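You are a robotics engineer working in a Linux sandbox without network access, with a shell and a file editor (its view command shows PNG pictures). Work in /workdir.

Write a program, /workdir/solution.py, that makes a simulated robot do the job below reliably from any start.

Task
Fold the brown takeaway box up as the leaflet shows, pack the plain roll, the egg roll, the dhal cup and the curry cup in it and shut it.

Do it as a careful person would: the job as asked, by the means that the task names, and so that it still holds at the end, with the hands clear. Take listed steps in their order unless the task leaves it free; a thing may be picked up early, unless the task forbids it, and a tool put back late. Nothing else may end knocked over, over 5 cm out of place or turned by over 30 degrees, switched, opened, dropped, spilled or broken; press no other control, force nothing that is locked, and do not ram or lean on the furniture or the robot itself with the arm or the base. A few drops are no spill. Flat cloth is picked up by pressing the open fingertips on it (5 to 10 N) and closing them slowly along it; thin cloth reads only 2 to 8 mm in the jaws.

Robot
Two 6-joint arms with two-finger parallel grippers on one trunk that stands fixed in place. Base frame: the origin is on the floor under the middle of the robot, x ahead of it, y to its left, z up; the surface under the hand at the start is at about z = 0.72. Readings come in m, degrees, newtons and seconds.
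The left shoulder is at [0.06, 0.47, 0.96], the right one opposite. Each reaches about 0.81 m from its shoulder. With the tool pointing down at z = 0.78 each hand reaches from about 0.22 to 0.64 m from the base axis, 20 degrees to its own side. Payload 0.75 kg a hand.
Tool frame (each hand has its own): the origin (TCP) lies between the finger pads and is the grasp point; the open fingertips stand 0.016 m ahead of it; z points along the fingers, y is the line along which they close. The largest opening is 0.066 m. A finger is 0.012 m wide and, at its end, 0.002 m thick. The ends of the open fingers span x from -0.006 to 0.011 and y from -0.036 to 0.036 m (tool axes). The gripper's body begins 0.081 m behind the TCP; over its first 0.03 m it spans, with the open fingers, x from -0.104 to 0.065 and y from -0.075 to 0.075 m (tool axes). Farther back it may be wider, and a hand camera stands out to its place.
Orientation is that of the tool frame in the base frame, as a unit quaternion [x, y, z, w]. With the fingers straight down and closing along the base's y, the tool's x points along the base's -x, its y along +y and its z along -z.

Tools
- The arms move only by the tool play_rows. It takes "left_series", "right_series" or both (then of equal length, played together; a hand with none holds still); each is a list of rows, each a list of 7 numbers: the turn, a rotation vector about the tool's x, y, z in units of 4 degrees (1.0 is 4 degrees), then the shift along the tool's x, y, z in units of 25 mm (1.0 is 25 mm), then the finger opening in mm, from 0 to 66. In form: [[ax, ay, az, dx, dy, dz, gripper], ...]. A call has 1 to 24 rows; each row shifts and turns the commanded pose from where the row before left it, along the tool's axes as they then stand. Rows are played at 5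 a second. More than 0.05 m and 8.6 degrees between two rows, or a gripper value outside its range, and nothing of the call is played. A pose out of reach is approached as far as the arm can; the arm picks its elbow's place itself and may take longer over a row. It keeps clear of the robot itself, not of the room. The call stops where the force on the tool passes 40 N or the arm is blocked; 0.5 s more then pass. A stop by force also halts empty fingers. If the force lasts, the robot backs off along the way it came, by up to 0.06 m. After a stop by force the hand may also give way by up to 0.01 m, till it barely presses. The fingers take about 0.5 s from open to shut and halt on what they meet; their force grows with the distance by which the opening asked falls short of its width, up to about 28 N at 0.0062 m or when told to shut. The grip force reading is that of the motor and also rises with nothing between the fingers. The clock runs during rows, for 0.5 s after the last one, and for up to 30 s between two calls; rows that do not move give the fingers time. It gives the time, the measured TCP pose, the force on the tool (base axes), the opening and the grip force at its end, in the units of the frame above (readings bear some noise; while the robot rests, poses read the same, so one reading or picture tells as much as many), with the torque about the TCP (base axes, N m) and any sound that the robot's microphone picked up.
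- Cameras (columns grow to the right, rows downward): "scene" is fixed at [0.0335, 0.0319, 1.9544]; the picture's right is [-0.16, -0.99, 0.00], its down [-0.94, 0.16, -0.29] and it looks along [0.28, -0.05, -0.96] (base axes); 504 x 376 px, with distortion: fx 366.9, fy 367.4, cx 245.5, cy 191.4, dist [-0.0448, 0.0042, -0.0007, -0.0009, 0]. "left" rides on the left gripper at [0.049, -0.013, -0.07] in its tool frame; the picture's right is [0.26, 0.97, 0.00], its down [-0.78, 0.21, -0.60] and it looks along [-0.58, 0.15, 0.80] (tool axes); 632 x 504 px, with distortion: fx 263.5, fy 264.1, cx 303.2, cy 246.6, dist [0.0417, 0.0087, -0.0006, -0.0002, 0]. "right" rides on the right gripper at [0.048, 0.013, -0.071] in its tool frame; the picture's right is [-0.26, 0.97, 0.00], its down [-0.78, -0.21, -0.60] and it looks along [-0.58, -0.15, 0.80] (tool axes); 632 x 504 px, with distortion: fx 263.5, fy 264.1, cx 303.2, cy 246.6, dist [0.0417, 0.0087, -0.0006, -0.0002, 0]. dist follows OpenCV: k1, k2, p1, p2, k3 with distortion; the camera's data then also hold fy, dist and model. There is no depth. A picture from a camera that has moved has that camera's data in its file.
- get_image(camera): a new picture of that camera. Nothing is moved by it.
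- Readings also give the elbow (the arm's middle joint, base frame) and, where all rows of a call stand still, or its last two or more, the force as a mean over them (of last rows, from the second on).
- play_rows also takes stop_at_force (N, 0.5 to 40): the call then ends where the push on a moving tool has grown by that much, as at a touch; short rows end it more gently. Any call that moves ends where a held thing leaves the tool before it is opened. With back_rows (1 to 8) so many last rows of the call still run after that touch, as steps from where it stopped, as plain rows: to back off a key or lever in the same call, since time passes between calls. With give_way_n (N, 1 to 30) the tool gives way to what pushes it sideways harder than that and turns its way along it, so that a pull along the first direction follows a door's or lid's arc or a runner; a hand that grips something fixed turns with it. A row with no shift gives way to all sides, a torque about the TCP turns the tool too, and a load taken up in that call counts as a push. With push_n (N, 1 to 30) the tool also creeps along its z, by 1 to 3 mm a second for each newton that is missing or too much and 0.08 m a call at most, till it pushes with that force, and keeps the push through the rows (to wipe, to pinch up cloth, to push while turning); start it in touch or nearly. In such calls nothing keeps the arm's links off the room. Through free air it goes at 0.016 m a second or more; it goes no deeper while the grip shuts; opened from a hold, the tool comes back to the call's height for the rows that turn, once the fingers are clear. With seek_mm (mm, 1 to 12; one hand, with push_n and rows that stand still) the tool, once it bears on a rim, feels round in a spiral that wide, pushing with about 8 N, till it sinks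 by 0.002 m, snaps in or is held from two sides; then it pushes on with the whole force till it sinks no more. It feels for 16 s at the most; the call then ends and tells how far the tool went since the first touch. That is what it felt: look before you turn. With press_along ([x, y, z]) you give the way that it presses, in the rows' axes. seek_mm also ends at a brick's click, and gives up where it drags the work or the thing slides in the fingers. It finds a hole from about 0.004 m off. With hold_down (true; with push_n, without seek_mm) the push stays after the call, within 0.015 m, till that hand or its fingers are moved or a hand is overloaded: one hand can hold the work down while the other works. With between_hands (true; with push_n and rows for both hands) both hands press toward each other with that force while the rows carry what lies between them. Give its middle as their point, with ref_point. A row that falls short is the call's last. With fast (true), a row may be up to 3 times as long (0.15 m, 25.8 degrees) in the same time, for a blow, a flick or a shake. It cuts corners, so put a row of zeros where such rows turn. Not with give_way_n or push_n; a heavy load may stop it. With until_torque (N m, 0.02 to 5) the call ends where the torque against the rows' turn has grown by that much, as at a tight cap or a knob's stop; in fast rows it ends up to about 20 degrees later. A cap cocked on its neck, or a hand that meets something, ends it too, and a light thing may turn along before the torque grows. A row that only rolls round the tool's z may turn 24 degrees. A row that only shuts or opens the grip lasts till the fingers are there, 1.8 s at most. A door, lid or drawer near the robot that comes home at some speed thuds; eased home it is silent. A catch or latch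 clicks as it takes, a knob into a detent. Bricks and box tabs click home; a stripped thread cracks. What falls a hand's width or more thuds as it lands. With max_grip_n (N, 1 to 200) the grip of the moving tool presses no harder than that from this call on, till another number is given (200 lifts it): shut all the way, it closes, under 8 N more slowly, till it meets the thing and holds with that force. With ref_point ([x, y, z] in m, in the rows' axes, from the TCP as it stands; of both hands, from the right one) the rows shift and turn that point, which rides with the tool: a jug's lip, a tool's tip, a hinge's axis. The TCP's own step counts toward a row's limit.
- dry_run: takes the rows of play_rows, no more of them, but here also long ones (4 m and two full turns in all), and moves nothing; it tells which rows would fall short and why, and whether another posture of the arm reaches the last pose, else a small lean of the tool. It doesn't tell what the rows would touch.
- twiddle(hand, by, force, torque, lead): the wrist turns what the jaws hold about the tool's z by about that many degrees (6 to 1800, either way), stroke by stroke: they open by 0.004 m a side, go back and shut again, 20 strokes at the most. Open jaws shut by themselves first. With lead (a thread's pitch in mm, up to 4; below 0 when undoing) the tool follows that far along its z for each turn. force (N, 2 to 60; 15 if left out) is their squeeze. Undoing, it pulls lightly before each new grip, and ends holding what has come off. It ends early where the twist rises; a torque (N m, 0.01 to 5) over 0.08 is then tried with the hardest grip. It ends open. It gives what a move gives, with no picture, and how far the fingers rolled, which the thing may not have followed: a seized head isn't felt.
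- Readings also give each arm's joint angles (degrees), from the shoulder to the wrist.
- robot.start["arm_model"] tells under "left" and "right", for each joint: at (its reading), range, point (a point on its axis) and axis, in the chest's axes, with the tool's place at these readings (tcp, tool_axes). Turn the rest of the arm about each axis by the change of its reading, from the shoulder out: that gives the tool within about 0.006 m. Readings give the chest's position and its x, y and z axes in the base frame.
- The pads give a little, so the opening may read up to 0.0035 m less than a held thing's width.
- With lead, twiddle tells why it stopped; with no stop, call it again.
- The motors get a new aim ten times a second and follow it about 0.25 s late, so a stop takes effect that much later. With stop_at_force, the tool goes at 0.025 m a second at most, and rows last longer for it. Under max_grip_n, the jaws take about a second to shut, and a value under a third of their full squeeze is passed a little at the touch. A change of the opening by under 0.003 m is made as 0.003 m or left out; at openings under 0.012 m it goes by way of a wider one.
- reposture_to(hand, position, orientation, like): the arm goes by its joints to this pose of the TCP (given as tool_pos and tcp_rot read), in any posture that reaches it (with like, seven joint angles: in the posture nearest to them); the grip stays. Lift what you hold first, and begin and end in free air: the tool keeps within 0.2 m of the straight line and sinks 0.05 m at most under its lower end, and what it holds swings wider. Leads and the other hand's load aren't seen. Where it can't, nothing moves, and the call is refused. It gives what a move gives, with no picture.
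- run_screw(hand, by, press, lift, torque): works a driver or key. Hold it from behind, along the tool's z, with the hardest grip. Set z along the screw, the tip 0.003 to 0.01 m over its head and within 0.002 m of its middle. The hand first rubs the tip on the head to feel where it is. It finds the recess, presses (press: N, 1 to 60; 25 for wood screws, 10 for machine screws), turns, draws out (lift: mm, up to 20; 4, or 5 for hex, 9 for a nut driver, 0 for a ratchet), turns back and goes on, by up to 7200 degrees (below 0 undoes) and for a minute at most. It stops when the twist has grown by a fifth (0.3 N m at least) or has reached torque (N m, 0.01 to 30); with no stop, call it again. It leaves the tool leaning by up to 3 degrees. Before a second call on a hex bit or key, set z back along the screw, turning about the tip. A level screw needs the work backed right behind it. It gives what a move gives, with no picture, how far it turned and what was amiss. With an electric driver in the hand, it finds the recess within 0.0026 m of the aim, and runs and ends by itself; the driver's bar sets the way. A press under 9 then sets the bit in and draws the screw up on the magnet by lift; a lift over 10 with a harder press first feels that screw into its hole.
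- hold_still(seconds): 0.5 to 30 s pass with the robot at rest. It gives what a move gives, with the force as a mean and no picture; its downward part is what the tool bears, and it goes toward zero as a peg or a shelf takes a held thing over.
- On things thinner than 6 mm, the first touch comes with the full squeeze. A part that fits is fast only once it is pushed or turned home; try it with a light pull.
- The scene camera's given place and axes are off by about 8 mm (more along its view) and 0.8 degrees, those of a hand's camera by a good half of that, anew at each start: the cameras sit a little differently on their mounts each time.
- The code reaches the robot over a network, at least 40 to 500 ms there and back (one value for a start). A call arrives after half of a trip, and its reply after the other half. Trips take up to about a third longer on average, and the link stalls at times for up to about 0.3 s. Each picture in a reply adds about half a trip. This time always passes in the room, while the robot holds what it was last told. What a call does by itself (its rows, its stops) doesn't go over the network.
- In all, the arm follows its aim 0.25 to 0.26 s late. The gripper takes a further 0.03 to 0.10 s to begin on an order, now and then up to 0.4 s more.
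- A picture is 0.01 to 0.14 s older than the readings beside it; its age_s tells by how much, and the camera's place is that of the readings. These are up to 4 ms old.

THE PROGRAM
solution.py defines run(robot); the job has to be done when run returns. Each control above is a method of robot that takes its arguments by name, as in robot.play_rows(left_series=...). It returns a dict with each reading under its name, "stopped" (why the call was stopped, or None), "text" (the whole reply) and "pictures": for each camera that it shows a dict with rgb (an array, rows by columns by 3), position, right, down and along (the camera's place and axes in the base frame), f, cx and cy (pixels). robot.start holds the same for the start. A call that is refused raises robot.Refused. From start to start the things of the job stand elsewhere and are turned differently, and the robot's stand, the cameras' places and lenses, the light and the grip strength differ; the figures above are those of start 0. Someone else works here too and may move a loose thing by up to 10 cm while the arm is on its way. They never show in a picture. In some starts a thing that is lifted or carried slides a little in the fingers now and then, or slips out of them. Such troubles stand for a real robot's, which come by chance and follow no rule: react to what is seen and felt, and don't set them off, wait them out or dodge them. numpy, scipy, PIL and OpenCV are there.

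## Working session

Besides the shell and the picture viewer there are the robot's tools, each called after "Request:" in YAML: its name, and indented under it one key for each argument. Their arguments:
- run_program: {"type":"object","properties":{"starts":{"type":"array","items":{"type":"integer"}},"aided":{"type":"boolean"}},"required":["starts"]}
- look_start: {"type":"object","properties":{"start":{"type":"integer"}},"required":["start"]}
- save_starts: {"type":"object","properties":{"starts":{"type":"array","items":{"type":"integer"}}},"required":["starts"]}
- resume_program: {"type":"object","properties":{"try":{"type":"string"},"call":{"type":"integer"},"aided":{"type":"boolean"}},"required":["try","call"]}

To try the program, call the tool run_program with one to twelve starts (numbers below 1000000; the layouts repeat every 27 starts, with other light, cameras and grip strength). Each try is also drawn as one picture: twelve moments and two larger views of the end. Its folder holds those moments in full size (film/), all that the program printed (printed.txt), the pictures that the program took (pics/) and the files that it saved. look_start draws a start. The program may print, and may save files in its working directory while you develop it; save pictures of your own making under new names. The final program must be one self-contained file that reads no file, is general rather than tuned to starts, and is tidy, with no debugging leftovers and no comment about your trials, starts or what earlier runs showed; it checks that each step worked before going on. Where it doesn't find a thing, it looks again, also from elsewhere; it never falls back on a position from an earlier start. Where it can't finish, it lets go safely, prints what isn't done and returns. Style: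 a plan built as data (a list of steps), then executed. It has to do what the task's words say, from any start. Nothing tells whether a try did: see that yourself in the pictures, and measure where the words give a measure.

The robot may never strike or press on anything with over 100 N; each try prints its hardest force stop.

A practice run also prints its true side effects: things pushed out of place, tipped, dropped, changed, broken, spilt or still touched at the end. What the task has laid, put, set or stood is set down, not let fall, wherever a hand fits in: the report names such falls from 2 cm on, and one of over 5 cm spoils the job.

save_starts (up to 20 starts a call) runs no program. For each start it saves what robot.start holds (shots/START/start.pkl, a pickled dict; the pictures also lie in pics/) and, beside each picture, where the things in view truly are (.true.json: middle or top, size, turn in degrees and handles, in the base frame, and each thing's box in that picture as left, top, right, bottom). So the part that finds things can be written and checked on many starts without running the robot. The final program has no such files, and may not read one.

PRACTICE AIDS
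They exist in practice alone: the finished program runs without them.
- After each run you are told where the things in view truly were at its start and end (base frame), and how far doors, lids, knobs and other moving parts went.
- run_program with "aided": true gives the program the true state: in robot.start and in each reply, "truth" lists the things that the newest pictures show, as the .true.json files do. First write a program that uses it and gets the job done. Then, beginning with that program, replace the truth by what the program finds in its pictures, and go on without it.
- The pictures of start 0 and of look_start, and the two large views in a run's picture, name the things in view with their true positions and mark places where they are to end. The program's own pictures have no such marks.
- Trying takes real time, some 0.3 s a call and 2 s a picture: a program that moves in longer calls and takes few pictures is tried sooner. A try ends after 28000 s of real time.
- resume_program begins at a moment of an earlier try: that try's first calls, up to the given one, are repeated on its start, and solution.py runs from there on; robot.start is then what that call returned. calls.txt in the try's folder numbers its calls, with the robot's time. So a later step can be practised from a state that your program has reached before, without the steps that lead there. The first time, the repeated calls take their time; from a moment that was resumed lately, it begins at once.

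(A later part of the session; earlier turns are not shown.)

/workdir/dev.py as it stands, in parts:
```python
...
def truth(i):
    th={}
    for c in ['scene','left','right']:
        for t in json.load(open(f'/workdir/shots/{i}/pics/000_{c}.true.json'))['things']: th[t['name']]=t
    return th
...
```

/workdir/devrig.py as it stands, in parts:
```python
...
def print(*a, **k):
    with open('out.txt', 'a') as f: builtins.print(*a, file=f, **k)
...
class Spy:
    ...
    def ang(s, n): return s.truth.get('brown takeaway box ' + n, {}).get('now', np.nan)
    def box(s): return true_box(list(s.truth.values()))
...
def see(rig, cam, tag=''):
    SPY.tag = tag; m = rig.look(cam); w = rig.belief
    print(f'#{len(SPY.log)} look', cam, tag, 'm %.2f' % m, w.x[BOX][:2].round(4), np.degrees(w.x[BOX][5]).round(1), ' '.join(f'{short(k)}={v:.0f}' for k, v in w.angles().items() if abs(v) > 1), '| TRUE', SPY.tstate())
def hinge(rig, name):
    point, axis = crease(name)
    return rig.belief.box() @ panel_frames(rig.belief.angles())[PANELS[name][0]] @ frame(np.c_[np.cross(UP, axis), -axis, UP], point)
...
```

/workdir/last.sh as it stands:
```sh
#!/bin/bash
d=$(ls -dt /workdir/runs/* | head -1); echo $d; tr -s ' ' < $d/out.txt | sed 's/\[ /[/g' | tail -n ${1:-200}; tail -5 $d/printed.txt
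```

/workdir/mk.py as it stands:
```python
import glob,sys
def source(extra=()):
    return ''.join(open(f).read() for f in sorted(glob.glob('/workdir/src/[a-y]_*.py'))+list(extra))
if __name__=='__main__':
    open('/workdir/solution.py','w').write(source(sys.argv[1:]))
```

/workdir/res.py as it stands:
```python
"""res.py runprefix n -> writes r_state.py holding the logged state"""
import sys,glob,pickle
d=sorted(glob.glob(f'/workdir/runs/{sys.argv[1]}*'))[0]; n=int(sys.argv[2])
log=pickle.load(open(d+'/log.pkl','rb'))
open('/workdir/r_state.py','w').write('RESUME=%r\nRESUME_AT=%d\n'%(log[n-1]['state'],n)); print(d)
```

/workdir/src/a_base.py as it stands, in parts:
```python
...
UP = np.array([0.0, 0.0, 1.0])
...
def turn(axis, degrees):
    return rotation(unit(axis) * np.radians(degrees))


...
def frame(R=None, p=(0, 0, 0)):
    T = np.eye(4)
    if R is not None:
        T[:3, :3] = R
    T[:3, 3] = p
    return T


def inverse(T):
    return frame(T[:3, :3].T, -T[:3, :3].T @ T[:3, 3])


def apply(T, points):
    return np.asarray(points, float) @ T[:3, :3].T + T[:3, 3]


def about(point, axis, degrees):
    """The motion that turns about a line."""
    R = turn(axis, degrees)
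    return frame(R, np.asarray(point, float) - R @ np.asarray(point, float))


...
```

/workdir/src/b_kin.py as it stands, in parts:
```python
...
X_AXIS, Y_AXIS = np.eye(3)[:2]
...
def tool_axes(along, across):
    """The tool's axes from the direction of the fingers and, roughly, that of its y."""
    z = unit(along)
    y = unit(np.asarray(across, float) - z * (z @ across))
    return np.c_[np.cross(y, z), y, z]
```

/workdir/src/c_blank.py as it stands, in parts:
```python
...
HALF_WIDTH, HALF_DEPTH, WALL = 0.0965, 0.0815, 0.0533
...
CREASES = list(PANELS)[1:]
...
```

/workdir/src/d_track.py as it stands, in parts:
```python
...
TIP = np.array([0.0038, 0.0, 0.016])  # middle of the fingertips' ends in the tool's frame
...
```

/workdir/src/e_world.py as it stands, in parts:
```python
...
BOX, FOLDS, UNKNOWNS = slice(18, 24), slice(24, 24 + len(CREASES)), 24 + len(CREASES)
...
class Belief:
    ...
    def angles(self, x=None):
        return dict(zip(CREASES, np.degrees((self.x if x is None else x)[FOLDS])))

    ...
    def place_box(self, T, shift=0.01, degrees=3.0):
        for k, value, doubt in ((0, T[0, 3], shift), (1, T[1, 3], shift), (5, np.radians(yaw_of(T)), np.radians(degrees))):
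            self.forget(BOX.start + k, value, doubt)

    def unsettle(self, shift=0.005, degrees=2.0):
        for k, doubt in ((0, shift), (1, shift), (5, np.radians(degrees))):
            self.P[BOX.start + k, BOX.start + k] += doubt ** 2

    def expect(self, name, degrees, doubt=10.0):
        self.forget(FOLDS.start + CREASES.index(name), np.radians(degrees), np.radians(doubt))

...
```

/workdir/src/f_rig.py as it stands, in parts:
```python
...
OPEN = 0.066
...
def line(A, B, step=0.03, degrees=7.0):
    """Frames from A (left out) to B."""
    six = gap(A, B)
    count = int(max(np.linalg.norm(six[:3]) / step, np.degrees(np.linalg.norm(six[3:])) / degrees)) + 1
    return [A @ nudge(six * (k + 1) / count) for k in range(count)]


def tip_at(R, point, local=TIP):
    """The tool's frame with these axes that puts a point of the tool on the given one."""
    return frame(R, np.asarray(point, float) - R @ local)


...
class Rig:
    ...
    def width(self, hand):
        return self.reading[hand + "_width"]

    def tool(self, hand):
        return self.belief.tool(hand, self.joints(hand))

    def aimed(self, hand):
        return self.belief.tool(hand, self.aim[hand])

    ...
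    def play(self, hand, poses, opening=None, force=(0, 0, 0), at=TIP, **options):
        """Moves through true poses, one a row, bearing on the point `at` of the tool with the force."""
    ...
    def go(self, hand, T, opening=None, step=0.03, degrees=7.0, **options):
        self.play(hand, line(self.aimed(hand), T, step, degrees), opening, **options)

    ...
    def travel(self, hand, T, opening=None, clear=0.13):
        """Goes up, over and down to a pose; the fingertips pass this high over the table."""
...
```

```bash
cd /workdir; cat >> devrig.py <<'E'
def cheat(rig, doubt=1.5):
    """Sets the fold angles from the truth."""
    for n in CREASES:
        if 'brown takeaway box ' + n in SPY.fresh: rig.belief.expect(n, SPY.ang(n), doubt)
def peek(rig, cam, tag='', shift=0.004):
    cheat(rig); t = SPY.truth['brown takeaway box']; w = rig.belief
    if np.hypot(*(w.x[BOX][:2] - t['centre'][:2])) > 0.006 or abs(np.degrees(w.x[BOX][5]) - t['yaw']) > 2.5: w.place_box(SPY.box(), 0.003, 1.0)
    else: w.unsettle(shift, 1.5)
    see(rig, cam, tag)
E
cat > t9.py <<'E'
def flap_pose(G,s,t,x,z,g): return G@tip_at(turn(Y_AXIS,-t)@tool_axes(-UP,s*X_AXIS),[x,0,z],TIP+[0,-s*g/2,0])
def rep(rig,G,s,name,t):
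    h='left'; w=rig.belief
    M=inverse(SPY.box()@inverse(w.box())@G)@rig.tool(h); g=rig.width(h)
    print(f'#{len(SPY.log)}',t,'ang',SPY.ang(name),'w',round(g*1000,1),rig.reading['left_gripper_force'],'A',(1000*apply(M,TIP+[0,-s*g/2,0]))[::2].round(1),'Fxz',(G[:3,:3].T@rig.reading['left_force']).round(0)[::2],SPY.truth['brown takeaway box']['centre'],SPY.truth['brown takeaway box']['tilt'])
def stroke(rig,name,s,L,top):
    h='left'; G=hinge(rig,name); rest=rig.belief.angles()[name]
    span=L*np.cos(np.radians(rest)); g=min(OPEN,span+0.014); d=0.005
    at=TIP+[0,-s*span/2,0]
    rig.play(h,line(rig.aimed(h),flap_pose(G,s,-2,-d,0.012,g),0.012)+[flap_pose(G,s,-2,-d,z,g) for z in (0.008,0.004,0.002)],g)
    rig.play(h,[flap_pose(G,s,-2,-d,0.0015,g)]*3,force=-26*UP,at=at); rep(rig,G,s,name,'press')
    rig.play(h,[flap_pose(G,s,-2.5,0,0.0015,span-0.001)]*5,span-0.014,force=-26*UP,at=at,max_grip_n=13); rep(rig,G,s,name,'closed')
    ts=np.linspace(0,top,int(top/4.5)+2); P=np.interp(ts,[15,40],[28,20])
    rig.play(h,[flap_pose(G,s,t,0,0.0015,span-0.001) for t in ts],force=-P[:,None]*UP,at=at); rep(rig,G,s,name,top)
    back=max(0,top-40)
    ts=np.linspace(top,back,int((top-back)/7)+2)[1:]; P=np.linspace(18,5,len(ts))
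    rig.play(h,[flap_pose(G,s,t,0,0.0015,span-0.001) for t in ts],force=-P[:,None]*UP,at=at); rep(rig,G,s,name,back)
    T=flap_pose(G,s,back,0,0.004,span-0.001)
    rig.play(h,[T]*3+line(T,flap_pose(G,s,0,-0.006,0.055,OPEN),0.012),OPEN); rep(rig,G,s,name,'up')
    peek(rig,h)
def pinch_turn(rig,name,s,top,back,z=0.010):
    h='left'; G=hinge(rig,name)
    def P(a): return G@about((0,0,0),-Y_AXIS,a-90)@tip_at(tool_axes(-UP,s*X_AXIS),[0,0,z])
    a0=max(rig.belief.angles()[name],70)
    rig.go(h,P(a0)@frame(p=(0,0,-0.05)),0.04); rig.go(h,P(a0),step=0.012)
    rig.play(h,[P(a0)]*4,0,max_grip_n=25); rep(rig,G,s,name,'pinched')
    rig.play(h,[P(a) for a in np.linspace(a0,top,int((top-a0)/6)+2)],force=-6*UP); rep(rig,G,s,name,top)
    rig.play(h,[P(a) for a in np.linspace(top,back,int((top-back)/7)+2)],force=-3*UP); rep(rig,G,s,name,back)
    rig.play(h,[P(back)]*3+line(P(back),P(back)@frame(p=(0,0,-0.06)),0.015),0.04); rep(rig,G,s,name,'up')
    peek(rig,h)
def test(rig):
    h='left'; w=rig.belief
    w.place_box(SPY.box(),0.001,0.4); see(rig,h)
    name='right side'; s=1
    G=hinge(rig,name)
    rig.travel(h,flap_pose(G,s,0,-0.03,0.1,OPEN),OPEN); see(rig,h); G=hinge(rig,name)
    rig.go(h,flap_pose(G,s,0,-0.006,0.04,OPEN)); see(rig,h)
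    for top in (13,55,55): stroke(rig,name,s,WALL,top)
    G=hinge(rig,name); g=0.056
    rig.play(h,line(rig.aimed(h),flap_pose(G,s,0,-0.005,0.012,g),0.012)+[flap_pose(G,s,0,-0.005,z,g) for z in (0.008,0.004,0.002)],g)
    kw=dict(force=-26*UP,at=TIP+[0,-s*0.015,0])
    rig.play(h,[flap_pose(G,s,0,-0.005,0.0015,g)]*3,**kw); rep(rig,G,s,name,'press')
    for g in (0.04,0.03,0.02,0.01,0.004):
        rig.play(h,[flap_pose(G,s,0,-0.004,0.0015,g)]*2,g-0.002,max_grip_n=14,**kw); rep(rig,G,s,name,g)
    T=flap_pose(G,s,-20,-0.004,0.006,0.004)
    rig.go(h,T); rig.play(h,[T]*3+line(T,T@frame(p=(0,0,-0.06)),0.015),0.04); peek(rig,h)
    for top in (110,125,135): pinch_turn(rig,name,s,top,top-42)
E
python3 mk.py devrig.py t9.py
```

```text
(no output)
```

Request:
run_program:
  starts: [17]
  aided: true

```text
start 17: the program ran to its end; ended at 50 s after 34 calls; force stops 0; side effects: order box right side is still touched; picture: runs/023_start17/film.png
truly, at the start (base frame, m): brown takeaway box middle [0.417, 0.207, 0.721], turned -3.0 degrees; plain roll middle [0.489, -0.044, 0.733], turned -88.0 degrees; brown takeaway box inside top [0.417, 0.209, 0.723], turned -3.0 degrees; egg roll middle [0.553, -0.154, 0.733], turned -91.0 degrees; dhal cup middle [0.33, -0.102, 0.734], turned 67.0 degrees; curry cup middle [0.422, -0.109, 0.734], turned -92.0 degrees; brown takeaway box front wall middle [0.413, 0.099, 0.721], turned to -0.0 degrees (shut 90.0, open 0.0); brown takeaway box wall top middle [0.411, 0.069, 0.721], turned to -0.0 degrees (shut 90.0, open 0.0); brown takeaway box left side middle [0.294, 0.213, 0.721], turned to -0.0 degrees (shut 90.0, open 0.0); brown takeaway box left front ear middle [0.29, 0.105, 0.721], turned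 to -0.0 degrees (shut 90.0, open 0.0); brown takeaway box inner wall middle [0.41, 0.04, 0.721], turned to -0.0 degrees (shut 90.0, open 0.0); brown takeaway box back wall middle [0.422, 0.316, 0.721], turned to -0.0 degrees (shut 90.0, open 0.0); brown takeaway box right side middle [0.54, 0.202, 0.721], turned to 0.0 degrees (shut 90.0, open 0.0); brown takeaway box right front ear middle [0.536, 0.095, 0.721], turned to -0.0 degrees (shut 90.0, open 0.0); brown takeaway box left back ear middle [0.299, 0.32, 0.721], turned to 0.0 degrees (shut 90.0, open 0.0); brown takeaway box right back ear middle [0.545, 0.31, 0.721], turned to 0.0 degrees (shut 90.0, open 0.0)
truly, at the end (base frame, m): brown takeaway box middle [0.398, 0.214, 0.723], turned -3.0 degrees; plain roll middle [0.489, -0.044, 0.733], turned -88.0 degrees; brown takeaway box inside top [0.398, 0.215, 0.725], turned -3.0 degrees; egg roll middle [0.553, -0.154, 0.733], turned -91.0 degrees; dhal cup middle [0.33, -0.102, 0.734], turned 67.0 degrees; curry cup middle [0.422, -0.109, 0.734], turned -92.0 degrees; brown takeaway box right side middle [0.504, 0.208, 0.75], turned to 67.3 degrees (shut 90.0, open 0.0); brown takeaway box right front ear middle [0.499, 0.101, 0.75], turned to 0.0 degrees (shut 90.0, open 0.0); brown takeaway box front wall middle [0.393, 0.106, 0.723], turned to 0.1 degrees (shut 90.0, open 0.0); brown takeaway box back wall middle [0.404, 0.322, 0.723], turned to -0.1 degrees (shut 90.0, open 0.0); brown takeaway box wall top middle [0.391, 0.076, 0.723], turned to -0.0 degrees (shut 90.0, open 0.0); brown takeaway box inner wall middle [0.39, 0.046, 0.723], turned to -0.0 degrees (shut 90.0, open 0.0); brown takeaway box right lid wing middle [0.521, 0.422, 0.725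], turned to 0.0 degrees (shut 90.0, open 0.0); brown takeaway box left side middle [0.275, 0.22, 0.721], turned to 0.0 degrees (shut 90.0, open 0.0); brown takeaway box lid middle [0.409, 0.425, 0.724], turned to 0.0 degrees (shut 90.0, open 0.0); brown takeaway box left front ear middle [0.27, 0.112, 0.721], turned to 0.0 degrees (shut 90.0, open 0.0)
truly, parts that move: brown takeaway box front wall turns from 90 (shut) to 0 (open) degrees: -0 at the start, -0 to 0.2 on the way, 0.1 at the end; brown takeaway box wall top turns from 90 (shut) to 0 (open) degrees: -0 at the start, -0 to -0 on the way, -0 at the end; brown takeaway box left side turns from 90 (shut) to 0 (open) degrees: -0 at the start, -0 to -0 on the way, 0 at the end; brown takeaway box left front ear turns from 90 (shut) to 0 (open) degrees: -0 at the start, -0 to -0 on the way, 0 at the end; brown takeaway box inner wall turns from 90 (shut) to 0 (open) degrees: -0 at the start, -0 to -0 on the way, -0 at the end; brown takeaway box back wall turns from 90 (shut) to 0 (open) degrees: -0 at the start, -0.1 to -0 on the way, -0.1 at the end; brown takeaway box right side turns from 90 (shut) to 0 (open) degrees: 0 at the start, 0 to 83.2 on the way, 67.3 at the end; brown takeaway box right front ear turns from 90 (shut) to 0 (open) degrees: -0 at the start, -0 to -0 on the way, 0 at the end
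```

```bash
cd /workdir; ./last.sh
```

```text
/workdir/runs/023_start17
#1 look left m 0.91 [0.4176 0.2064] -2.8 | TRUE box=[0.417, 0.207, 0.721],-3.0,t0
#3 look left m 0.92 [0.4182 0.2062] -3.1 | TRUE box=[0.417, 0.207, 0.721],-3.0,t0
#5 look left m 1.00 [0.4185 0.206 ] -3.1 | TRUE box=[0.417, 0.207, 0.721],-3.0,t0
#7 press ang 0.0 w 66.0 0.1 A [-1. 4.] Fxz [1. 29.] [0.417, 0.207, 0.721] 0
#8 closed ang 0.1 w 56.1 13.5 A [-1.2 3.6] Fxz [5. 27.] [0.42, 0.207, 0.721] 0
#9 13 ang 16.6 w 55.4 11.0 A [-2.7 4.5] Fxz [9. 20.] [0.42, 0.207, 0.721] 0
#10 0 ang 2.4 w 45.8 10.1 A [8.7 4.2] Fxz [-7. 11.] [0.415, 0.209, 0.721] 0
#11 up ang 0.5 w 66.0 0.0 A [5. 51.6] Fxz [3. -3.] [0.407, 0.209, 0.722] 0
#12 look left m 1.00 [0.4088 0.2079] -2.8 | TRUE RS=0 box=[0.407, 0.209, 0.722],-2.0,t0
#14 press ang 0.5 w 64.6 0.0 A [-2.6 3.7] Fxz [-10. 29.] [0.407, 0.209, 0.722] 0
#15 closed ang 0.5 w 56.6 12.1 A [-2.2 4. ] Fxz [-7. 25.] [0.411, 0.209, 0.721] 0
#16 55 ang 8.5 w 37.5 0.0 A [-4.1 3.8] Fxz [-1. 20.] [0.411, 0.209, 0.721] 0
#17 15 ang 8.5 w 39.8 0.0 A [-0.9 3.8] Fxz [-7. 8.] [0.413, 0.209, 0.721] 0
#18 up ang 8.5 w 65.8 0.0 A [-5.2 55.2] Fxz [-9. 2.] [0.406, 0.212, 0.722] 0
#19 look left m 0.96 [0.4077 0.2096] -3.1 RS=9 | TRUE RS=8 box=[0.406, 0.212, 0.722],-2.0,t0
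#21 press ang 8.5 w 66.0 0.8 A [-2.1 3.4] Fxz [-5. 26.] [0.406, 0.212, 0.721] 0
#22 closed ang 8.5 w 55.4 12.8 A [-2.2 3.1] Fxz [-3. 23.] [0.409, 0.211, 0.721] 0
#23 55 ang 65.2 w 49.2 10.9 A [-2.1 3.5] Fxz [-3. 25.] [0.406, 0.211, 0.722] 0
#24 15 ang 27.8 w 42.1 8.3 A [8.2 7.7] Fxz [-2. 9.] [0.407, 0.212, 0.721] 0
#25 up ang 25.9 w 66.0 0.1 A [-1.8 55.1] Fxz [-9. 2.] [0.403, 0.214, 0.722] 0
#26 look left m 0.96 [0.4048 0.2126] -3.0 RS=25 | TRUE RS=26 box=[0.403, 0.214, 0.722],-2.0,t0
#28 press ang 25.9 w 55.9 0.5 A [-5.4 3.2] Fxz [3. 28.] [0.404, 0.213, 0.721] 0
#29 0.04 ang 29.6 w 50.4 8.2 A [-5.1 3.5] Fxz [11. 17.] [0.404, 0.213, 0.721] 0
#30 0.03 ang 43.8 w 39.6 2.4 A [-2.8 3.9] Fxz [4. 17.] [0.401, 0.214, 0.721] 0
#31 0.02 ang 67.7 w 19.3 4.2 A [-1.8 3. ] Fxz [-1. 21.] [0.4, 0.214, 0.721] 0
#32 0.01 ang 76.7 w 11.3 3.2 A [-2. 3.2] Fxz [5. 20.] [0.4, 0.214, 0.721] 0
#33 0.004 ang 83.2 w 3.5 11.7 A [-0.4 3.8] Fxz [4. 20.] [0.4, 0.214, 0.721] 0
 >> #34 stopped in row 3 (left hand): the held thing left the tool; the commanded pose is now the measured one []
Traceback (most recent call last):
 File "solution.py", line 677, in run
 try: test(rig)
 ~~~~^^^^^
 File "solution.py", line 734, in test
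 rig.go(h,T); rig.play(h,[T]*3+line(T,T@frame(p=(0,0,-0.06)),0.015),0.04); peek(rig,h)
 ~~~~~~^^^^^
 File "solution.py", line 563, in go
 self.play(hand, line(self.aimed(hand), T, step, degrees), opening, **options)
 ~~~~~~~~~^^^^^^^^^^^^^^^^^^^^^^^^^^^^^^^^^^^^^^^^^^^^^^^^^^^^^^^^^^^^^^^^^^^^
 File "solution.py", line 540, in play
 self.follow(hand, path, opening, wrenches, **options)
 ~~~~~~~~~~~^^^^^^^^^^^^^^^^^^^^^^^^^^^^^^^^^^^^^^^^^^
 File "solution.py", line 560, in follow
 raise Trouble(f"the {hand} hand was stopped: {self.reading['stopped']}")
<run_path>.Trouble: the left hand was stopped: stopped in row 3 (left hand): the held thing left the tool; the commanded pose is now the measured one
```

```bash
cd /workdir; python3 res.py 023 33; sed -i '/^def test/,$d' t9.py; cp t9.py flap0.py; cat > t10.py <<'E'
def test(rig):
    h='left'; w=rig.belief; name='right side'; s=1
    G=hinge(rig,name)
    def P(t): return flap_pose(G,s,t,-0.002,0.003,0.004)
    rig.play(h,[P(0)]*3,0,max_grip_n=25,force=-12*UP); rep(rig,G,s,name,'pinch')
    for t in (10,25):
        rig.play(h,line(rig.aimed(h),P(t),0.01,5),force=-10*UP); rep(rig,G,s,name,t)
    rig.play(h,line(rig.aimed(h),P(-10),0.01,5),force=-10*UP); rep(rig,G,s,name,-10)
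    T=flap_pose(G,s,-10,-0.002,0.004,0.02)
    rig.play(h,[T]*3+line(T,T@frame(p=(0,0,-0.06)),0.015),0.03); peek(rig,h)
    for top in (125,135,145): pinch_turn(rig,name,s,top,top-42)
E
python3 mk.py devrig.py r_state.py flap0.py t10.py
```

```text
/workdir/runs/023_start17
```

Request:
resume_program:
  try: "runs/023_start17"
  call: 33
  aided: true

```text
start 17: the program ran to its end; ended at 56 s after 6 calls; force stops 0; side effects: none; picture: runs/024_start17/film.png
truly, at the start (base frame, m): brown takeaway box middle [0.417, 0.207, 0.721], turned -3.0 degrees; plain roll middle [0.489, -0.044, 0.733], turned -88.0 degrees; brown takeaway box inside top [0.417, 0.209, 0.723], turned -3.0 degrees; egg roll middle [0.553, -0.154, 0.733], turned -91.0 degrees; dhal cup middle [0.33, -0.102, 0.734], turned 67.0 degrees; curry cup middle [0.422, -0.109, 0.734], turned -92.0 degrees; brown takeaway box front wall middle [0.413, 0.099, 0.721], turned to -0.0 degrees (shut 90.0, open 0.0); brown takeaway box wall top middle [0.411, 0.069, 0.721], turned to -0.0 degrees (shut 90.0, open 0.0); brown takeaway box left side middle [0.294, 0.213, 0.721], turned to -0.0 degrees (shut 90.0, open 0.0); brown takeaway box left front ear middle [0.29, 0.105, 0.721], turned to -0.0 degrees (shut 90.0, open 0.0); brown takeaway box inner wall middle [0.41, 0.04, 0.721], turned to -0.0 degrees (shut 90.0, open 0.0); brown takeaway box back wall middle [0.422, 0.316, 0.721], turned to -0.0 degrees (shut 90.0, open 0.0); brown takeaway box right side middle [0.54, 0.202, 0.721], turned to 0.0 degrees (shut 90.0, open 0.0); brown takeaway box right front ear middle [0.536, 0.095, 0.721], turned to -0.0 degrees (shut 90.0, open 0.0); brown takeaway box left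 back ear middle [0.299, 0.32, 0.721], turned to 0.0 degrees (shut 90.0, open 0.0); brown takeaway box right back ear middle [0.545, 0.31, 0.721], turned to 0.0 degrees (shut 90.0, open 0.0)
truly, at the end (base frame, m): brown takeaway box middle [0.399, 0.214, 0.722], turned -3.0 degrees; plain roll middle [0.489, -0.044, 0.733], turned -88.0 degrees; brown takeaway box inside top [0.4, 0.216, 0.723], turned -3.0 degrees; egg roll middle [0.553, -0.154, 0.733], turned -91.0 degrees; dhal cup middle [0.33, -0.102, 0.734], turned 67.0 degrees; curry cup middle [0.422, -0.109, 0.734], turned -92.0 degrees; brown takeaway box right side middle [0.511, 0.208, 0.743], turned to 55.2 degrees (shut 90.0, open 0.0); brown takeaway box right front ear middle [0.505, 0.1, 0.743], turned to 0.0 degrees (shut 90.0, open 0.0); brown takeaway box right back ear middle [0.517, 0.315, 0.743], turned to 0.0 degrees (shut 90.0, open 0.0); brown takeaway box front wall middle [0.394, 0.106, 0.722], turned to 0.0 degrees (shut 90.0, open 0.0); brown takeaway box back wall middle [0.405, 0.322, 0.722], turned to -0.0 degrees (shut 90.0, open 0.0); brown takeaway box wall top middle [0.392, 0.076, 0.722], turned to -0.0 degrees (shut 90.0, open 0.0); brown takeaway box inner wall middle [0.39, 0.047, 0.722], turned to -0.0 degrees (shut 90.0, open 0.0); brown takeaway box right lid wing middle [0.523, 0.422, 0.722], turned to 0.0 degrees (shut 90.0, open 0.0); brown takeaway box left side middle [0.276, 0.221, 0.722], turned to 0.0 degrees (shut 90.0, open 0.0); brown takeaway box lid middle [0.411, 0.425, 0.721], turned to 0.0 degrees (shut 90.0, open 0.0)
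truly, parts that move: brown takeaway box front wall turns from 90 (shut) to 0 (open) degrees: -0 at the start, -0 to 0.2 on the way, 0 at the end; brown takeaway box wall top turns from 90 (shut) to 0 (open) degrees: -0 at the start, -0 to -0 on the way, -0 at the end; brown takeaway box left side turns from 90 (shut) to 0 (open) degrees: -0 at the start, -0 to -0 on the way, 0 at the end; brown takeaway box left front ear turns from 90 (shut) to 0 (open) degrees: -0 at the start, -0 to -0 on the way, -0 at the end; brown takeaway box inner wall turns from 90 (shut) to 0 (open) degrees: -0 at the start, -0 to -0 on the way, -0 at the end; brown takeaway box back wall turns from 90 (shut) to 0 (open) degrees: -0 at the start, -0 to -0 on the way, -0 at the end; brown takeaway box right side turns from 90 (shut) to 0 (open) degrees: 0 at the start, 0 to 107.4 on the way, 55.2 at the end; brown takeaway box right front ear turns from 90 (shut) to 0 (open) degrees: -0 at the start, -0 to -0 on the way, 0 at the end
```

```bash
cd /workdir; ./last.sh
```

```text
/workdir/runs/024_start17
#34 pinch ang 87.4 w 1.8 33.6 A [-0.2 3.2] Fxz [-7. 11.] [0.4, 0.214, 0.721] 0
#35 10 ang 95.9 w 1.8 33.5 A [-0.4 3.2] Fxz [4. 8.] [0.4, 0.214, 0.721] 0
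#36 25 ang 107.4 w 2.3 33.2 A [-2.6 3.6] Fxz [4. 9.] [0.401, 0.213, 0.721] 0
#37 -10 ang 79.0 w 1.8 32.4 A [1.4 4.5] Fxz [-7. 14.] [0.403, 0.213, 0.721] 0
#39 look left m 0.57 [0.4011 0.2102] -3.7 RS=55 | TRUE RS=55 box=[0.399, 0.214, 0.722],-3.0,t0
Traceback (most recent call last):
 File "solution.py", line 677, in run
 try: test(rig)
 ~~~~^^^^^
 File "solution.py", line 731, in test
 for top in (125,135,145): pinch_turn(rig,name,s,top,top-42)
 ~~~~~~~~~~^^^^^^^^^^^^^^^^^^^^^^^
 File "solution.py", line 715, in pinch_turn
 rig.go(h,P(a0)@frame(p=(0,0,-0.05)),0.04); rig.go(h,P(a0),step=0.012)
 ~~~~~~^^^^^^^^^^^^^^^^^^^^^^^^^^^^^^^^^^^
 File "solution.py", line 563, in go
 self.play(hand, line(self.aimed(hand), T, step, degrees), opening, **options)
 ~~~~~~~~~^^^^^^^^^^^^^^^^^^^^^^^^^^^^^^^^^^^^^^^^^^^^^^^^^^^^^^^^^^^^^^^^^^^^
 File "solution.py", line 537, in play
 raise Trouble(f"the {hand} hand does not reach there")
<run_path>.Trouble: the left hand does not reach there
```

```bash
cd /workdir; python3 res.py 023 33; cat > t10.py <<'E'
def test(rig):
    h='left'; w=rig.belief; name='right side'; s=1
    G=hinge(rig,name)
    def P(t,g=0.004): return flap_pose(G,s,t,-0.002,0.003,g)
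    def cycle(top,dwell,n=1):
        rig.play(h,[P(0,0.03)],0.04); rig.play(h,[P(0,0.02),P(0,0.01),P(0),P(0)],0,max_grip_n=20,force=-20*UP)
        for k in range(n):
            rig.play(h,line(rig.aimed(h),P(top),0.01,7),force=-10*UP); rep(rig,G,s,name,top)
            if dwell: rig.reading=rig.robot.hold_still(seconds=dwell); rep(rig,G,s,name,'held')
            rig.play(h,line(rig.aimed(h),P(0),0.01,7),force=-10*UP)
        rig.play(h,[P(0,0.02),P(0,0.04),P(0,0.05),P(0,0.05)],0.05,force=-15*UP); rep(rig,G,s,name,'open')
    cycle(25,0); rig.reading=rig.robot.hold_still(seconds=10); rep(rig,G,s,name,'rested')
    cycle(25,20); rig.reading=rig.robot.hold_still(seconds=10); rep(rig,G,s,name,'rested')
    cycle(25,0,4)
    cycle(50,0)
E
python3 mk.py devrig.py r_state.py flap0.py t10.py
```

```text
/workdir/runs/023_start17
```

Request:
resume_program:
  try: "runs/023_start17"
  call: 33
  aided: true

```text
start 17: the program ran to its end; ended at 128 s after 29 calls; force stops 0; side effects: order box is still touched; picture: runs/025_start17/film.png
truly, at the start (base frame, m): brown takeaway box middle [0.417, 0.207, 0.721], turned -3.0 degrees; plain roll middle [0.489, -0.044, 0.733], turned -88.0 degrees; brown takeaway box inside top [0.417, 0.209, 0.723], turned -3.0 degrees; egg roll middle [0.553, -0.154, 0.733], turned -91.0 degrees; dhal cup middle [0.33, -0.102, 0.734], turned 67.0 degrees; curry cup middle [0.422, -0.109, 0.734], turned -92.0 degrees; brown takeaway box front wall middle [0.413, 0.099, 0.721], turned to -0.0 degrees (shut 90.0, open 0.0); brown takeaway box wall top middle [0.411, 0.069, 0.721], turned to -0.0 degrees (shut 90.0, open 0.0); brown takeaway box left side middle [0.294, 0.213, 0.721], turned to -0.0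 degrees (shut 90.0, open 0.0); brown takeaway box left front ear middle [0.29, 0.105, 0.721], turned to -0.0 degrees (shut 90.0, open 0.0); brown takeaway box inner wall middle [0.41, 0.04, 0.721], turned to -0.0 degrees (shut 90.0, open 0.0); brown takeaway box back wall middle [0.422, 0.316, 0.721], turned to -0.0 degrees (shut 90.0, open 0.0); brown takeaway box right side middle [0.54, 0.202, 0.721], turned to 0.0 degrees (shut 90.0, open 0.0); brown takeaway box right front ear middle [0.536, 0.095, 0.721], turned to -0.0 degrees (shut 90.0, open 0.0); brown takeaway box left back ear middle [0.299, 0.32, 0.721], turned to 0.0 degrees (shut 90.0, open 0.0); brown takeaway box right back ear middle [0.545, 0.31, 0.721], turned to 0.0 degrees (shut 90.0, open 0.0)
truly, at the end (base frame, m): brown takeaway box middle [0.402, 0.215, 0.721], turned -4.0 degrees; plain roll middle [0.489, -0.044, 0.733], turned -88.0 degrees; brown takeaway box inside top [0.402, 0.217, 0.723], turned -4.0 degrees; egg roll middle [0.553, -0.154, 0.733], turned -91.0 degrees; dhal cup middle [0.33, -0.102, 0.734], turned 67.0 degrees; curry cup middle [0.422, -0.109, 0.734], turned -92.0 degrees; brown takeaway box right side middle [0.506, 0.208, 0.747], turned to 72.2 degrees (shut 90.0, open 0.0); brown takeaway box right front ear middle [0.499, 0.1, 0.747], turned to -1.3 degrees (shut 90.0, open 0.0); brown takeaway box right back ear middle [0.515, 0.315, 0.747], turned to -1.3 degrees (shut 90.0, open 0.0); brown takeaway box front wall middle [0.394, 0.107, 0.722], turned to 0.0 degrees (shut 90.0, open 0.0); brown takeaway box back wall middle [0.41, 0.323, 0.722], turned to 0.0 degrees (shut 90.0, open 0.0); brown takeaway box wall top middle [0.392, 0.078, 0.722], turned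 to -0.0 degrees (shut 90.0, open 0.0); brown takeaway box inner wall middle [0.39, 0.048, 0.722], turned to -0.0 degrees (shut 90.0, open 0.0); brown takeaway box right lid wing middle [0.53, 0.421, 0.722], turned to 0.0 degrees (shut 90.0, open 0.0); brown takeaway box left side middle [0.279, 0.224, 0.722], turned to 0.3 degrees (shut 90.0, open 0.0); brown takeaway box lid middle [0.418, 0.426, 0.722], turned to -0.0 degrees (shut 90.0, open 0.0)
truly, parts that move: brown takeaway box front wall turns from 90 (shut) to 0 (open) degrees: -0 at the start, -0 to 0.1 on the way, 0 at the end; brown takeaway box wall top turns from 90 (shut) to 0 (open) degrees: -0 at the start, -0 to -0 on the way, -0 at the end; brown takeaway box left side turns from 90 (shut) to 0 (open) degrees: -0 at the start, -0 to 0.3 on the way, 0.3 at the end; brown takeaway box left front ear turns from 90 (shut) to 0 (open) degrees: -0 at the start, -0 to 0.1 on the way, 0.1 at the end; brown takeaway box inner wall turns from 90 (shut) to 0 (open) degrees: -0 at the start, -0 to -0 on the way, -0 at the end; brown takeaway box back wall turns from 90 (shut) to 0 (open) degrees: -0 at the start, -0 to -0 on the way, 0 at the end; brown takeaway box right side turns from 90 (shut) to 0 (open) degrees: 0 at the start, 0 to 135.4 on the way, 72.2 at the end; brown takeaway box right front ear turns from 90 (shut) to 0 (open) degrees: -0 at the start, -2.3 to -0 on the way, -1.3 at the end
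```

```bash
cd /workdir; ./last.sh
```

```text
/workdir/runs/025_start17
#36 25 ang 107.6 w 2.5 21.7 A [-2.1 4.3] Fxz [1. 8.] [0.4, 0.211, 0.721] 0
#38 open ang 55.5 w 51.1 4.7 A [-5.4 3. ] Fxz [-14. 21.] [0.397, 0.213, 0.721] 0
#39 rested ang 55.5 w 50.8 3.3 A [-5.1 2.9] Fxz [-10. 22.] [0.398, 0.213, 0.721] 0
#42 25 ang 107.9 w 2.5 21.3 A [-2. 4.2] Fxz [3. 7.] [0.401, 0.212, 0.721] 0
#43 held ang 110.9 w 2.3 20.4 A [-3.1 3.5] Fxz [3. 4.] [0.401, 0.212, 0.721] 0
#45 open ang 64.8 w 51.7 4.2 A [-5.7 3. ] Fxz [-12. 22.] [0.397, 0.213, 0.721] 0
#46 rested ang 64.8 w 51.5 3.6 A [-5.7 3.4] Fxz [-9. 20.] [0.398, 0.213, 0.721] 0
#49 25 ang 108.2 w 2.5 21.3 A [-2.3 3.5] Fxz [3. 7.] [0.401, 0.211, 0.721] 0
#51 25 ang 111.9 w 2.3 19.9 A [-3.3 3.7] Fxz [3. 6.] [0.402, 0.212, 0.721] 0
#53 25 ang 112.2 w 2.3 20.0 A [-2.6 4.1] Fxz [3. 8.] [0.402, 0.212, 0.721] 0
#55 25 ang 112.2 w 2.3 19.3 A [-3.1 3.5] Fxz [1. 8.] [0.403, 0.212, 0.721] 0
#57 open ang 65.2 w 51.3 4.7 A [-8.2 3. ] Fxz [-14. 22.] [0.401, 0.212, 0.721] 0
#60 50 ang 135.4 w 2.8 18.0 A [-6. 2.5] Fxz [2. 9.] [0.406, 0.213, 0.721] 0
#62 open ang 72.2 w 50.8 4.3 A [-9.8 3. ] Fxz [-13. 21.] [0.402, 0.215, 0.721] 0
```

```bash
cd /workdir; python3 res.py 025 62; cat > t10.py <<'E'
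def test(rig):
    h='left'; w=rig.belief; name='right side'; s=1
    w.place_box(SPY.box()); G=hinge(rig,name)
    def P(t,g=0.004): return flap_pose(G,s,t,-0.002,0.003,g)
    def cycle(top,dwell,n=1):
        rig.play(h,[P(0,0.03)],0.04); rig.play(h,[P(0,0.02),P(0,0.01),P(0),P(0)],0,max_grip_n=20,force=-20*UP)
        rig.play(h,line(rig.aimed(h),P(top),0.01,7),force=-10*UP); rep(rig,G,s,name,top)
        if dwell: rig.reading=rig.robot.hold_still(seconds=dwell); rep(rig,G,s,name,f'held {dwell}')
        rig.play(h,line(rig.aimed(h),P(0),0.01,7),force=-10*UP)
        rig.play(h,[P(0,0.02),P(0,0.04),P(0,0.05),P(0,0.05)],0.05,force=-15*UP); rep(rig,G,s,name,'open')
    cycle(50,4); cycle(50,10); cycle(50,30)
    rig.go(h,flap_pose(G,s,0,-0.02,0.07,0.05)); peek(rig,h); G=hinge(rig,name)
    for dwell in (0,10):
        d=0.040
        rig.go(h,flap_pose(G,s,0,-d,0.06,0.062),0.062); rig.go(h,flap_pose(G,s,0,-d,0.002,0.062),step=0.012)
        path=[(0,0.062),(0,0.062),(8,0.058),(16,0.05),(24,0.042),(30,0.034),(36,0.027),(40,0.021),(42,0.017),(42,0.014),(42,0.012),(42,0.012)]
        rig.play(h,[flap_pose(G,s,t,-d,0.0015,g) for t,g in path],[g for t,g in path],max_grip_n=25,force=-26*UP); rep(rig,G,s,name,'flat')
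        if dwell: rig.reading=rig.robot.hold_still(seconds=dwell); rep(rig,G,s,name,f'held {dwell}')
        rig.play(h,[flap_pose(G,s,t,-d,0.0015,g) for t,g in path[::-1]],[g for t,g in path[::-1]],force=-15*UP); rep(rig,G,s,name,'back')
        rig.go(h,flap_pose(G,s,0,-d,0.07,0.062)); peek(rig,h); G=hinge(rig,name)
E
python3 mk.py devrig.py r_state.py flap0.py t10.py
```

```text
/workdir/runs/025_start17
```

Request:
resume_program:
  try: "runs/025_start17"
  call: 62
  aided: true

```text
start 17: the program ran to its end; ended at 133 s after 3 calls; force stops 1, the hardest at 40 N; side effects: order box is still touched; order box right side is still touched; picture: runs/026_start17/film.png
truly, at the start (base frame, m): brown takeaway box middle [0.417, 0.207, 0.721], turned -3.0 degrees; plain roll middle [0.489, -0.044, 0.733], turned -88.0 degrees; brown takeaway box inside top [0.417, 0.209, 0.723], turned -3.0 degrees; egg roll middle [0.553, -0.154, 0.733], turned -91.0 degrees; dhal cup middle [0.33, -0.102, 0.734], turned 67.0 degrees; curry cup middle [0.422, -0.109, 0.734], turned -92.0 degrees; brown takeaway box front wall middle [0.413, 0.099, 0.721], turned to -0.0 degrees (shut 90.0, open 0.0); brown takeaway box wall top middle [0.411, 0.069, 0.721], turned to -0.0 degrees (shut 90.0, open 0.0); brown takeaway box left side middle [0.294, 0.213, 0.721], turned to -0.0 degrees (shut 90.0, open 0.0); brown takeaway box left front ear middle [0.29, 0.105, 0.721], turned to -0.0 degrees (shut 90.0, open 0.0); brown takeaway box inner wall middle [0.41, 0.04, 0.721], turned to -0.0 degrees (shut 90.0, open 0.0); brown takeaway box back wall middle [0.422, 0.316, 0.721], turned to -0.0 degrees (shut 90.0, open 0.0); brown takeaway box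 right side middle [0.54, 0.202, 0.721], turned to 0.0 degrees (shut 90.0, open 0.0); brown takeaway box right front ear middle [0.536, 0.095, 0.721], turned to -0.0 degrees (shut 90.0, open 0.0); brown takeaway box left back ear middle [0.299, 0.32, 0.721], turned to 0.0 degrees (shut 90.0, open 0.0); brown takeaway box right back ear middle [0.545, 0.31, 0.721], turned to 0.0 degrees (shut 90.0, open 0.0)
truly, at the end (base frame, m): brown takeaway box middle [0.404, 0.216, 0.722], turned -3.0 degrees; plain roll middle [0.489, -0.044, 0.733], turned -88.0 degrees; brown takeaway box inside top [0.404, 0.217, 0.724], turned -3.0 degrees; egg roll middle [0.553, -0.154, 0.733], turned -91.0 degrees; dhal cup middle [0.33, -0.102, 0.734], turned 67.0 degrees; curry cup middle [0.422, -0.109, 0.734], turned -92.0 degrees; brown takeaway box right side middle [0.482, 0.211, 0.742], turned to 133.2 degrees (shut 90.0, open 0.0); brown takeaway box right front ear middle [0.477, 0.104, 0.743], turned to -1.7 degrees (shut 90.0, open 0.0); brown takeaway box right back ear middle [0.489, 0.319, 0.741], turned to -1.7 degrees (shut 90.0, open 0.0); brown takeaway box front wall middle [0.398, 0.108, 0.723], turned to -0.0 degrees (shut 90.0, open 0.0); brown takeaway box back wall middle [0.41, 0.324, 0.721], turned to 0.6 degrees (shut 90.0, open 0.0); brown takeaway box wall top middle [0.396, 0.078, 0.724], turned to -0.0 degrees (shut 90.0, open 0.0); brown takeaway box inner wall middle [0.394, 0.048, 0.724], turned to -0.0 degrees (shut 90.0, open 0.0); brown takeaway box left side middle [0.281, 0.223, 0.722], turned to 0.4 degrees (shut 90.0, open 0.0); brown takeaway box right lid wing middle [0.529, 0.423, 0.722], turned to 0.1 degrees (shut 90.0, open 0.0); brown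 takeaway box left front ear middle [0.275, 0.116, 0.723], turned to 0.0 degrees (shut 90.0, open 0.0)
truly, parts that move: brown takeaway box front wall turns from 90 (shut) to 0 (open) degrees: -0 at the start, -0 to 0.1 on the way, -0 at the end; brown takeaway box wall top turns from 90 (shut) to 0 (open) degrees: -0 at the start, -0 to -0 on the way, -0 at the end; brown takeaway box left side turns from 90 (shut) to 0 (open) degrees: -0 at the start, -0 to 0.4 on the way, 0.4 at the end; brown takeaway box left front ear turns from 90 (shut) to 0 (open) degrees: -0 at the start, -0 to 0.1 on the way, 0 at the end; brown takeaway box inner wall turns from 90 (shut) to 0 (open) degrees: -0 at the start, -0 to -0 on the way, -0 at the end; brown takeaway box back wall turns from 90 (shut) to 0 (open) degrees: -0 at the start, -0 to 0.6 on the way, 0.6 at the end; brown takeaway box right side turns from 90 (shut) to 0 (open) degrees: 0 at the start, 0 to 135.4 on the way, 133.2 at the end; brown takeaway box right front ear turns from 90 (shut) to 0 (open) degrees: -0 at the start, -2.3 to -0 on the way, -1.7 at the end
```

```bash
cd /workdir; ./last.sh
```

```text
/workdir/runs/026_start17
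 >> #65 stopped in row 8 (left hand): the force on the tool passed its limit at 40 N (the readings are from after the stop); the commanded pose is now the measured one []
Traceback (most recent call last):
 File "solution.py", line 677, in run
 try: test(rig)
 ~~~~^^^^^
 File "solution.py", line 731, in test
 cycle(50,4); cycle(50,10); cycle(50,30)
 ~~~~~^^^^^^
 File "solution.py", line 727, in cycle
 rig.play(h,line(rig.aimed(h),P(top),0.01,7),force=-10*UP); rep(rig,G,s,name,top)
 ~~~~~~~~^^^^^^^^^^^^^^^^^^^^^^^^^^^^^^^^^^^^^^^^^^^^^^^^^
 File "solution.py", line 540, in play
 self.follow(hand, path, opening, wrenches, **options)
 ~~~~~~~~~~~^^^^^^^^^^^^^^^^^^^^^^^^^^^^^^^^^^^^^^^^^^
 File "solution.py", line 560, in follow
 raise Trouble(f"the {hand} hand was stopped: {self.reading['stopped']}")
<run_path>.Trouble: the left hand was stopped: stopped in row 8 (left hand): the force on the tool passed its limit at 40 N (the readings are from after the stop); the commanded pose is now the measured one
```

```bash
cd /workdir; sed -i 's/cycle(50,4); cycle(50,10); cycle(50,30)/cycle(45,3); cycle(45,10); cycle(45,30)/' t10.py; python3 mk.py devrig.py r_state.py flap0.py t10.py
```

```text
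(no output)
```

Request:
resume_program:
  try: "runs/025_start17"
  call: 62
  aided: true

```text
start 17: the program ran to its end; ended at 232 s after 33 calls; force stops 0; side effects: none; picture: runs/027_start17/film.png
truly, at the start (base frame, m): brown takeaway box middle [0.417, 0.207, 0.721], turned -3.0 degrees; plain roll middle [0.489, -0.044, 0.733], turned -88.0 degrees; brown takeaway box inside top [0.417, 0.209, 0.723], turned -3.0 degrees; egg roll middle [0.553, -0.154, 0.733], turned -91.0 degrees; dhal cup middle [0.33, -0.102, 0.734], turned 67.0 degrees; curry cup middle [0.422, -0.109, 0.734], turned -92.0 degrees; brown takeaway box front wall middle [0.413, 0.099, 0.721], turned to -0.0 degrees (shut 90.0, open 0.0); brown takeaway box wall top middle [0.411, 0.069, 0.721], turned to -0.0 degrees (shut 90.0, open 0.0); brown takeaway box left side middle [0.294, 0.213, 0.721], turned to -0.0 degrees (shut 90.0, open 0.0); brown takeaway box left front ear middle [0.29, 0.105, 0.721], turned to -0.0 degrees (shut 90.0, open 0.0); brown takeaway box inner wall middle [0.41, 0.04, 0.721], turned to -0.0 degrees (shut 90.0, open 0.0); brown takeaway box back wall middle [0.422, 0.316, 0.721], turned to -0.0 degrees (shut 90.0, open 0.0); brown takeaway box right side middle [0.54, 0.202, 0.721], turned to 0.0 degrees (shut 90.0, open 0.0); brown takeaway box right front ear middle [0.536, 0.095, 0.721], turned to -0.0 degrees (shut 90.0, open 0.0); brown takeaway box left back ear middle [0.299, 0.32, 0.721], turned to 0.0 degrees (shut 90.0, open 0.0); brown takeaway box right back ear middle [0.545, 0.31, 0.721], turned to 0.0 degrees (shut 90.0, open 0.0)
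truly, at the end (base frame, m): brown takeaway box middle [0.376, 0.225, 0.722], turned -5.0 degrees; plain roll middle [0.489, -0.044, 0.733], turned -88.0 degrees; brown takeaway box inside top [0.376, 0.227, 0.723], turned -5.0 degrees; egg roll middle [0.553, -0.154, 0.733], turned -91.0 degrees; dhal cup middle [0.33, -0.102, 0.734], turned 67.0 degrees; curry cup middle [0.422, -0.109, 0.734], turned -92.0 degrees; brown takeaway box right side middle [0.473, 0.216, 0.748], turned to 87.9 degrees (shut 90.0, open 0.0); brown takeaway box right front ear middle [0.47, 0.109, 0.748], turned to -14.9 degrees (shut 90.0, open 0.0); brown takeaway box front wall middle [0.365, 0.117, 0.722], turned to 0.1 degrees (shut 90.0, open 0.0); brown takeaway box back wall middle [0.386, 0.333, 0.722], turned to -0.0 degrees (shut 90.0, open 0.0); brown takeaway box wall top middle [0.363, 0.088, 0.722], turned to -0.0 degrees (shut 90.0, open 0.0); brown takeaway box inner wall middle [0.36, 0.058, 0.722], turned to -0.0 degrees (shut 90.0, open 0.0); brown takeaway box right lid wing middle [0.508, 0.428, 0.722], turned to 0.0 degrees (shut 90.0, open 0.0); brown takeaway box left side middle [0.253, 0.237, 0.722], turned to 0.4 degrees (shut 90.0, open 0.0); brown takeaway box lid middle [0.396, 0.436, 0.721], turned to 0.0 degrees (shut 90.0, open 0.0); brown takeaway box left front ear middle [0.243, 0.13, 0.722], turned to 0.1 degrees (shut 90.0, open 0.0)
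truly, parts that move: brown takeaway box front wall turns from 90 (shut) to 0 (open) degrees: -0 at the start, -0 to 0.2 on the way, 0.1 at the end; brown takeaway box wall top turns from 90 (shut) to 0 (open) degrees: -0 at the start, -0 to -0 on the way, -0 at the end; brown takeaway box left side turns from 90 (shut) to 0 (open) degrees: -0 at the start, -0 to 0.4 on the way, 0.4 at the end; brown takeaway box left front ear turns from 90 (shut) to 0 (open) degrees: -0 at the start, -0 to 0.1 on the way, 0.1 at the end; brown takeaway box inner wall turns from 90 (shut) to 0 (open) degrees: -0 at the start, -0 to -0 on the way, -0 at the end; brown takeaway box back wall turns from 90 (shut) to 0 (open) degrees: -0 at the start, -0 to -0 on the way, -0 at the end; brown takeaway box right side turns from 90 (shut) to 0 (open) degrees: 0 at the start, 0 to 148.2 on the way, 87.9 at the end; brown takeaway box right front ear turns from 90 (shut) to 0 (open) degrees: -0 at the start, -32.8 to -0 on the way, -14.9 at the end
```

```bash
cd /workdir; ./last.sh
```

```text
/workdir/runs/027_start17
#65 45 ang 127.8 w 3.0 22.0 A [-4.9 2.9] Fxz [-3. 17.] [0.402, 0.216, 0.721] 0
#66 held 3 ang 128.5 w 2.5 20.9 A [-5.2 2.6] Fxz [-1. 15.] [0.402, 0.216, 0.721] 0
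#68 open ang 72.8 w 51.7 4.3 A [-9.6 2.8] Fxz [-14. 23.] [0.399, 0.218, 0.721] 0
#71 45 ang 123.7 w 6.7 19.9 A [-5.4 2.7] Fxz [0. 15.] [0.401, 0.217, 0.721] 0
#72 held 10 ang 128.0 w 3.0 18.0 A [-5.7 2.3] Fxz [-0. 14.] [0.401, 0.217, 0.721] 0
#74 open ang 72.8 w 51.3 4.3 A [-6.2 3.6] Fxz [-12. 22.] [0.397, 0.219, 0.721] 0
#77 45 ang 126.9 w 3.9 18.8 A [-5.6 2.6] Fxz [-3. 17.] [0.402, 0.217, 0.721] 0
#78 held 30 ang 129.2 w 2.5 19.5 A [-6.3 2.9] Fxz [-2. 14.] [0.403, 0.217, 0.721] 0
#80 open ang 73.8 w 51.3 4.2 A [-9.6 3.2] Fxz [-14. 22.] [0.399, 0.219, 0.721] 0
#82 look left m 0.74 [0.3993 0.2167] -5.5 RS=74 RFE=-2 | TRUE RS=74 RFE=-1 box=[0.399, 0.22, 0.722],-5.0,t0
#85 flat ang 142.2 w 14.5 9.0 A [-31.6 5.4] Fxz [10. 22.] [0.395, 0.221, 0.721] 0
#86 back ang 79.8 w 62.1 0.1 A [-28.7 3.4] Fxz [-5. 19.] [0.388, 0.223, 0.721] 0
#88 look left m 0.85 [0.3885 0.221 ] -6.0 RS=80 RFE=-1 | TRUE RS=80 LBE=1? box=[0.388, 0.223, 0.722],-5.0,t0
#91 flat ang 142.5 w 14.7 9.3 A [-32. 4.9] Fxz [9. 22.] [0.385, 0.223, 0.721] 0
#92 held 10 ang 148.2 w 13.8 9.3 A [-31.9 3.8] Fxz [6. 23.] [0.383, 0.224, 0.721] 0
#93 back ang 87.9 w 61.6 0.0 A [-27.2 3.1] Fxz [-4. 17.] [0.376, 0.225, 0.721] 0
#95 look left m 0.80 [0.3744 0.2242] -5.5 RS=87 RFE=-15 | TRUE RS=88 RFE=-15 LBE=0? box=[0.376, 0.225, 0.722],-5.0,t0
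```

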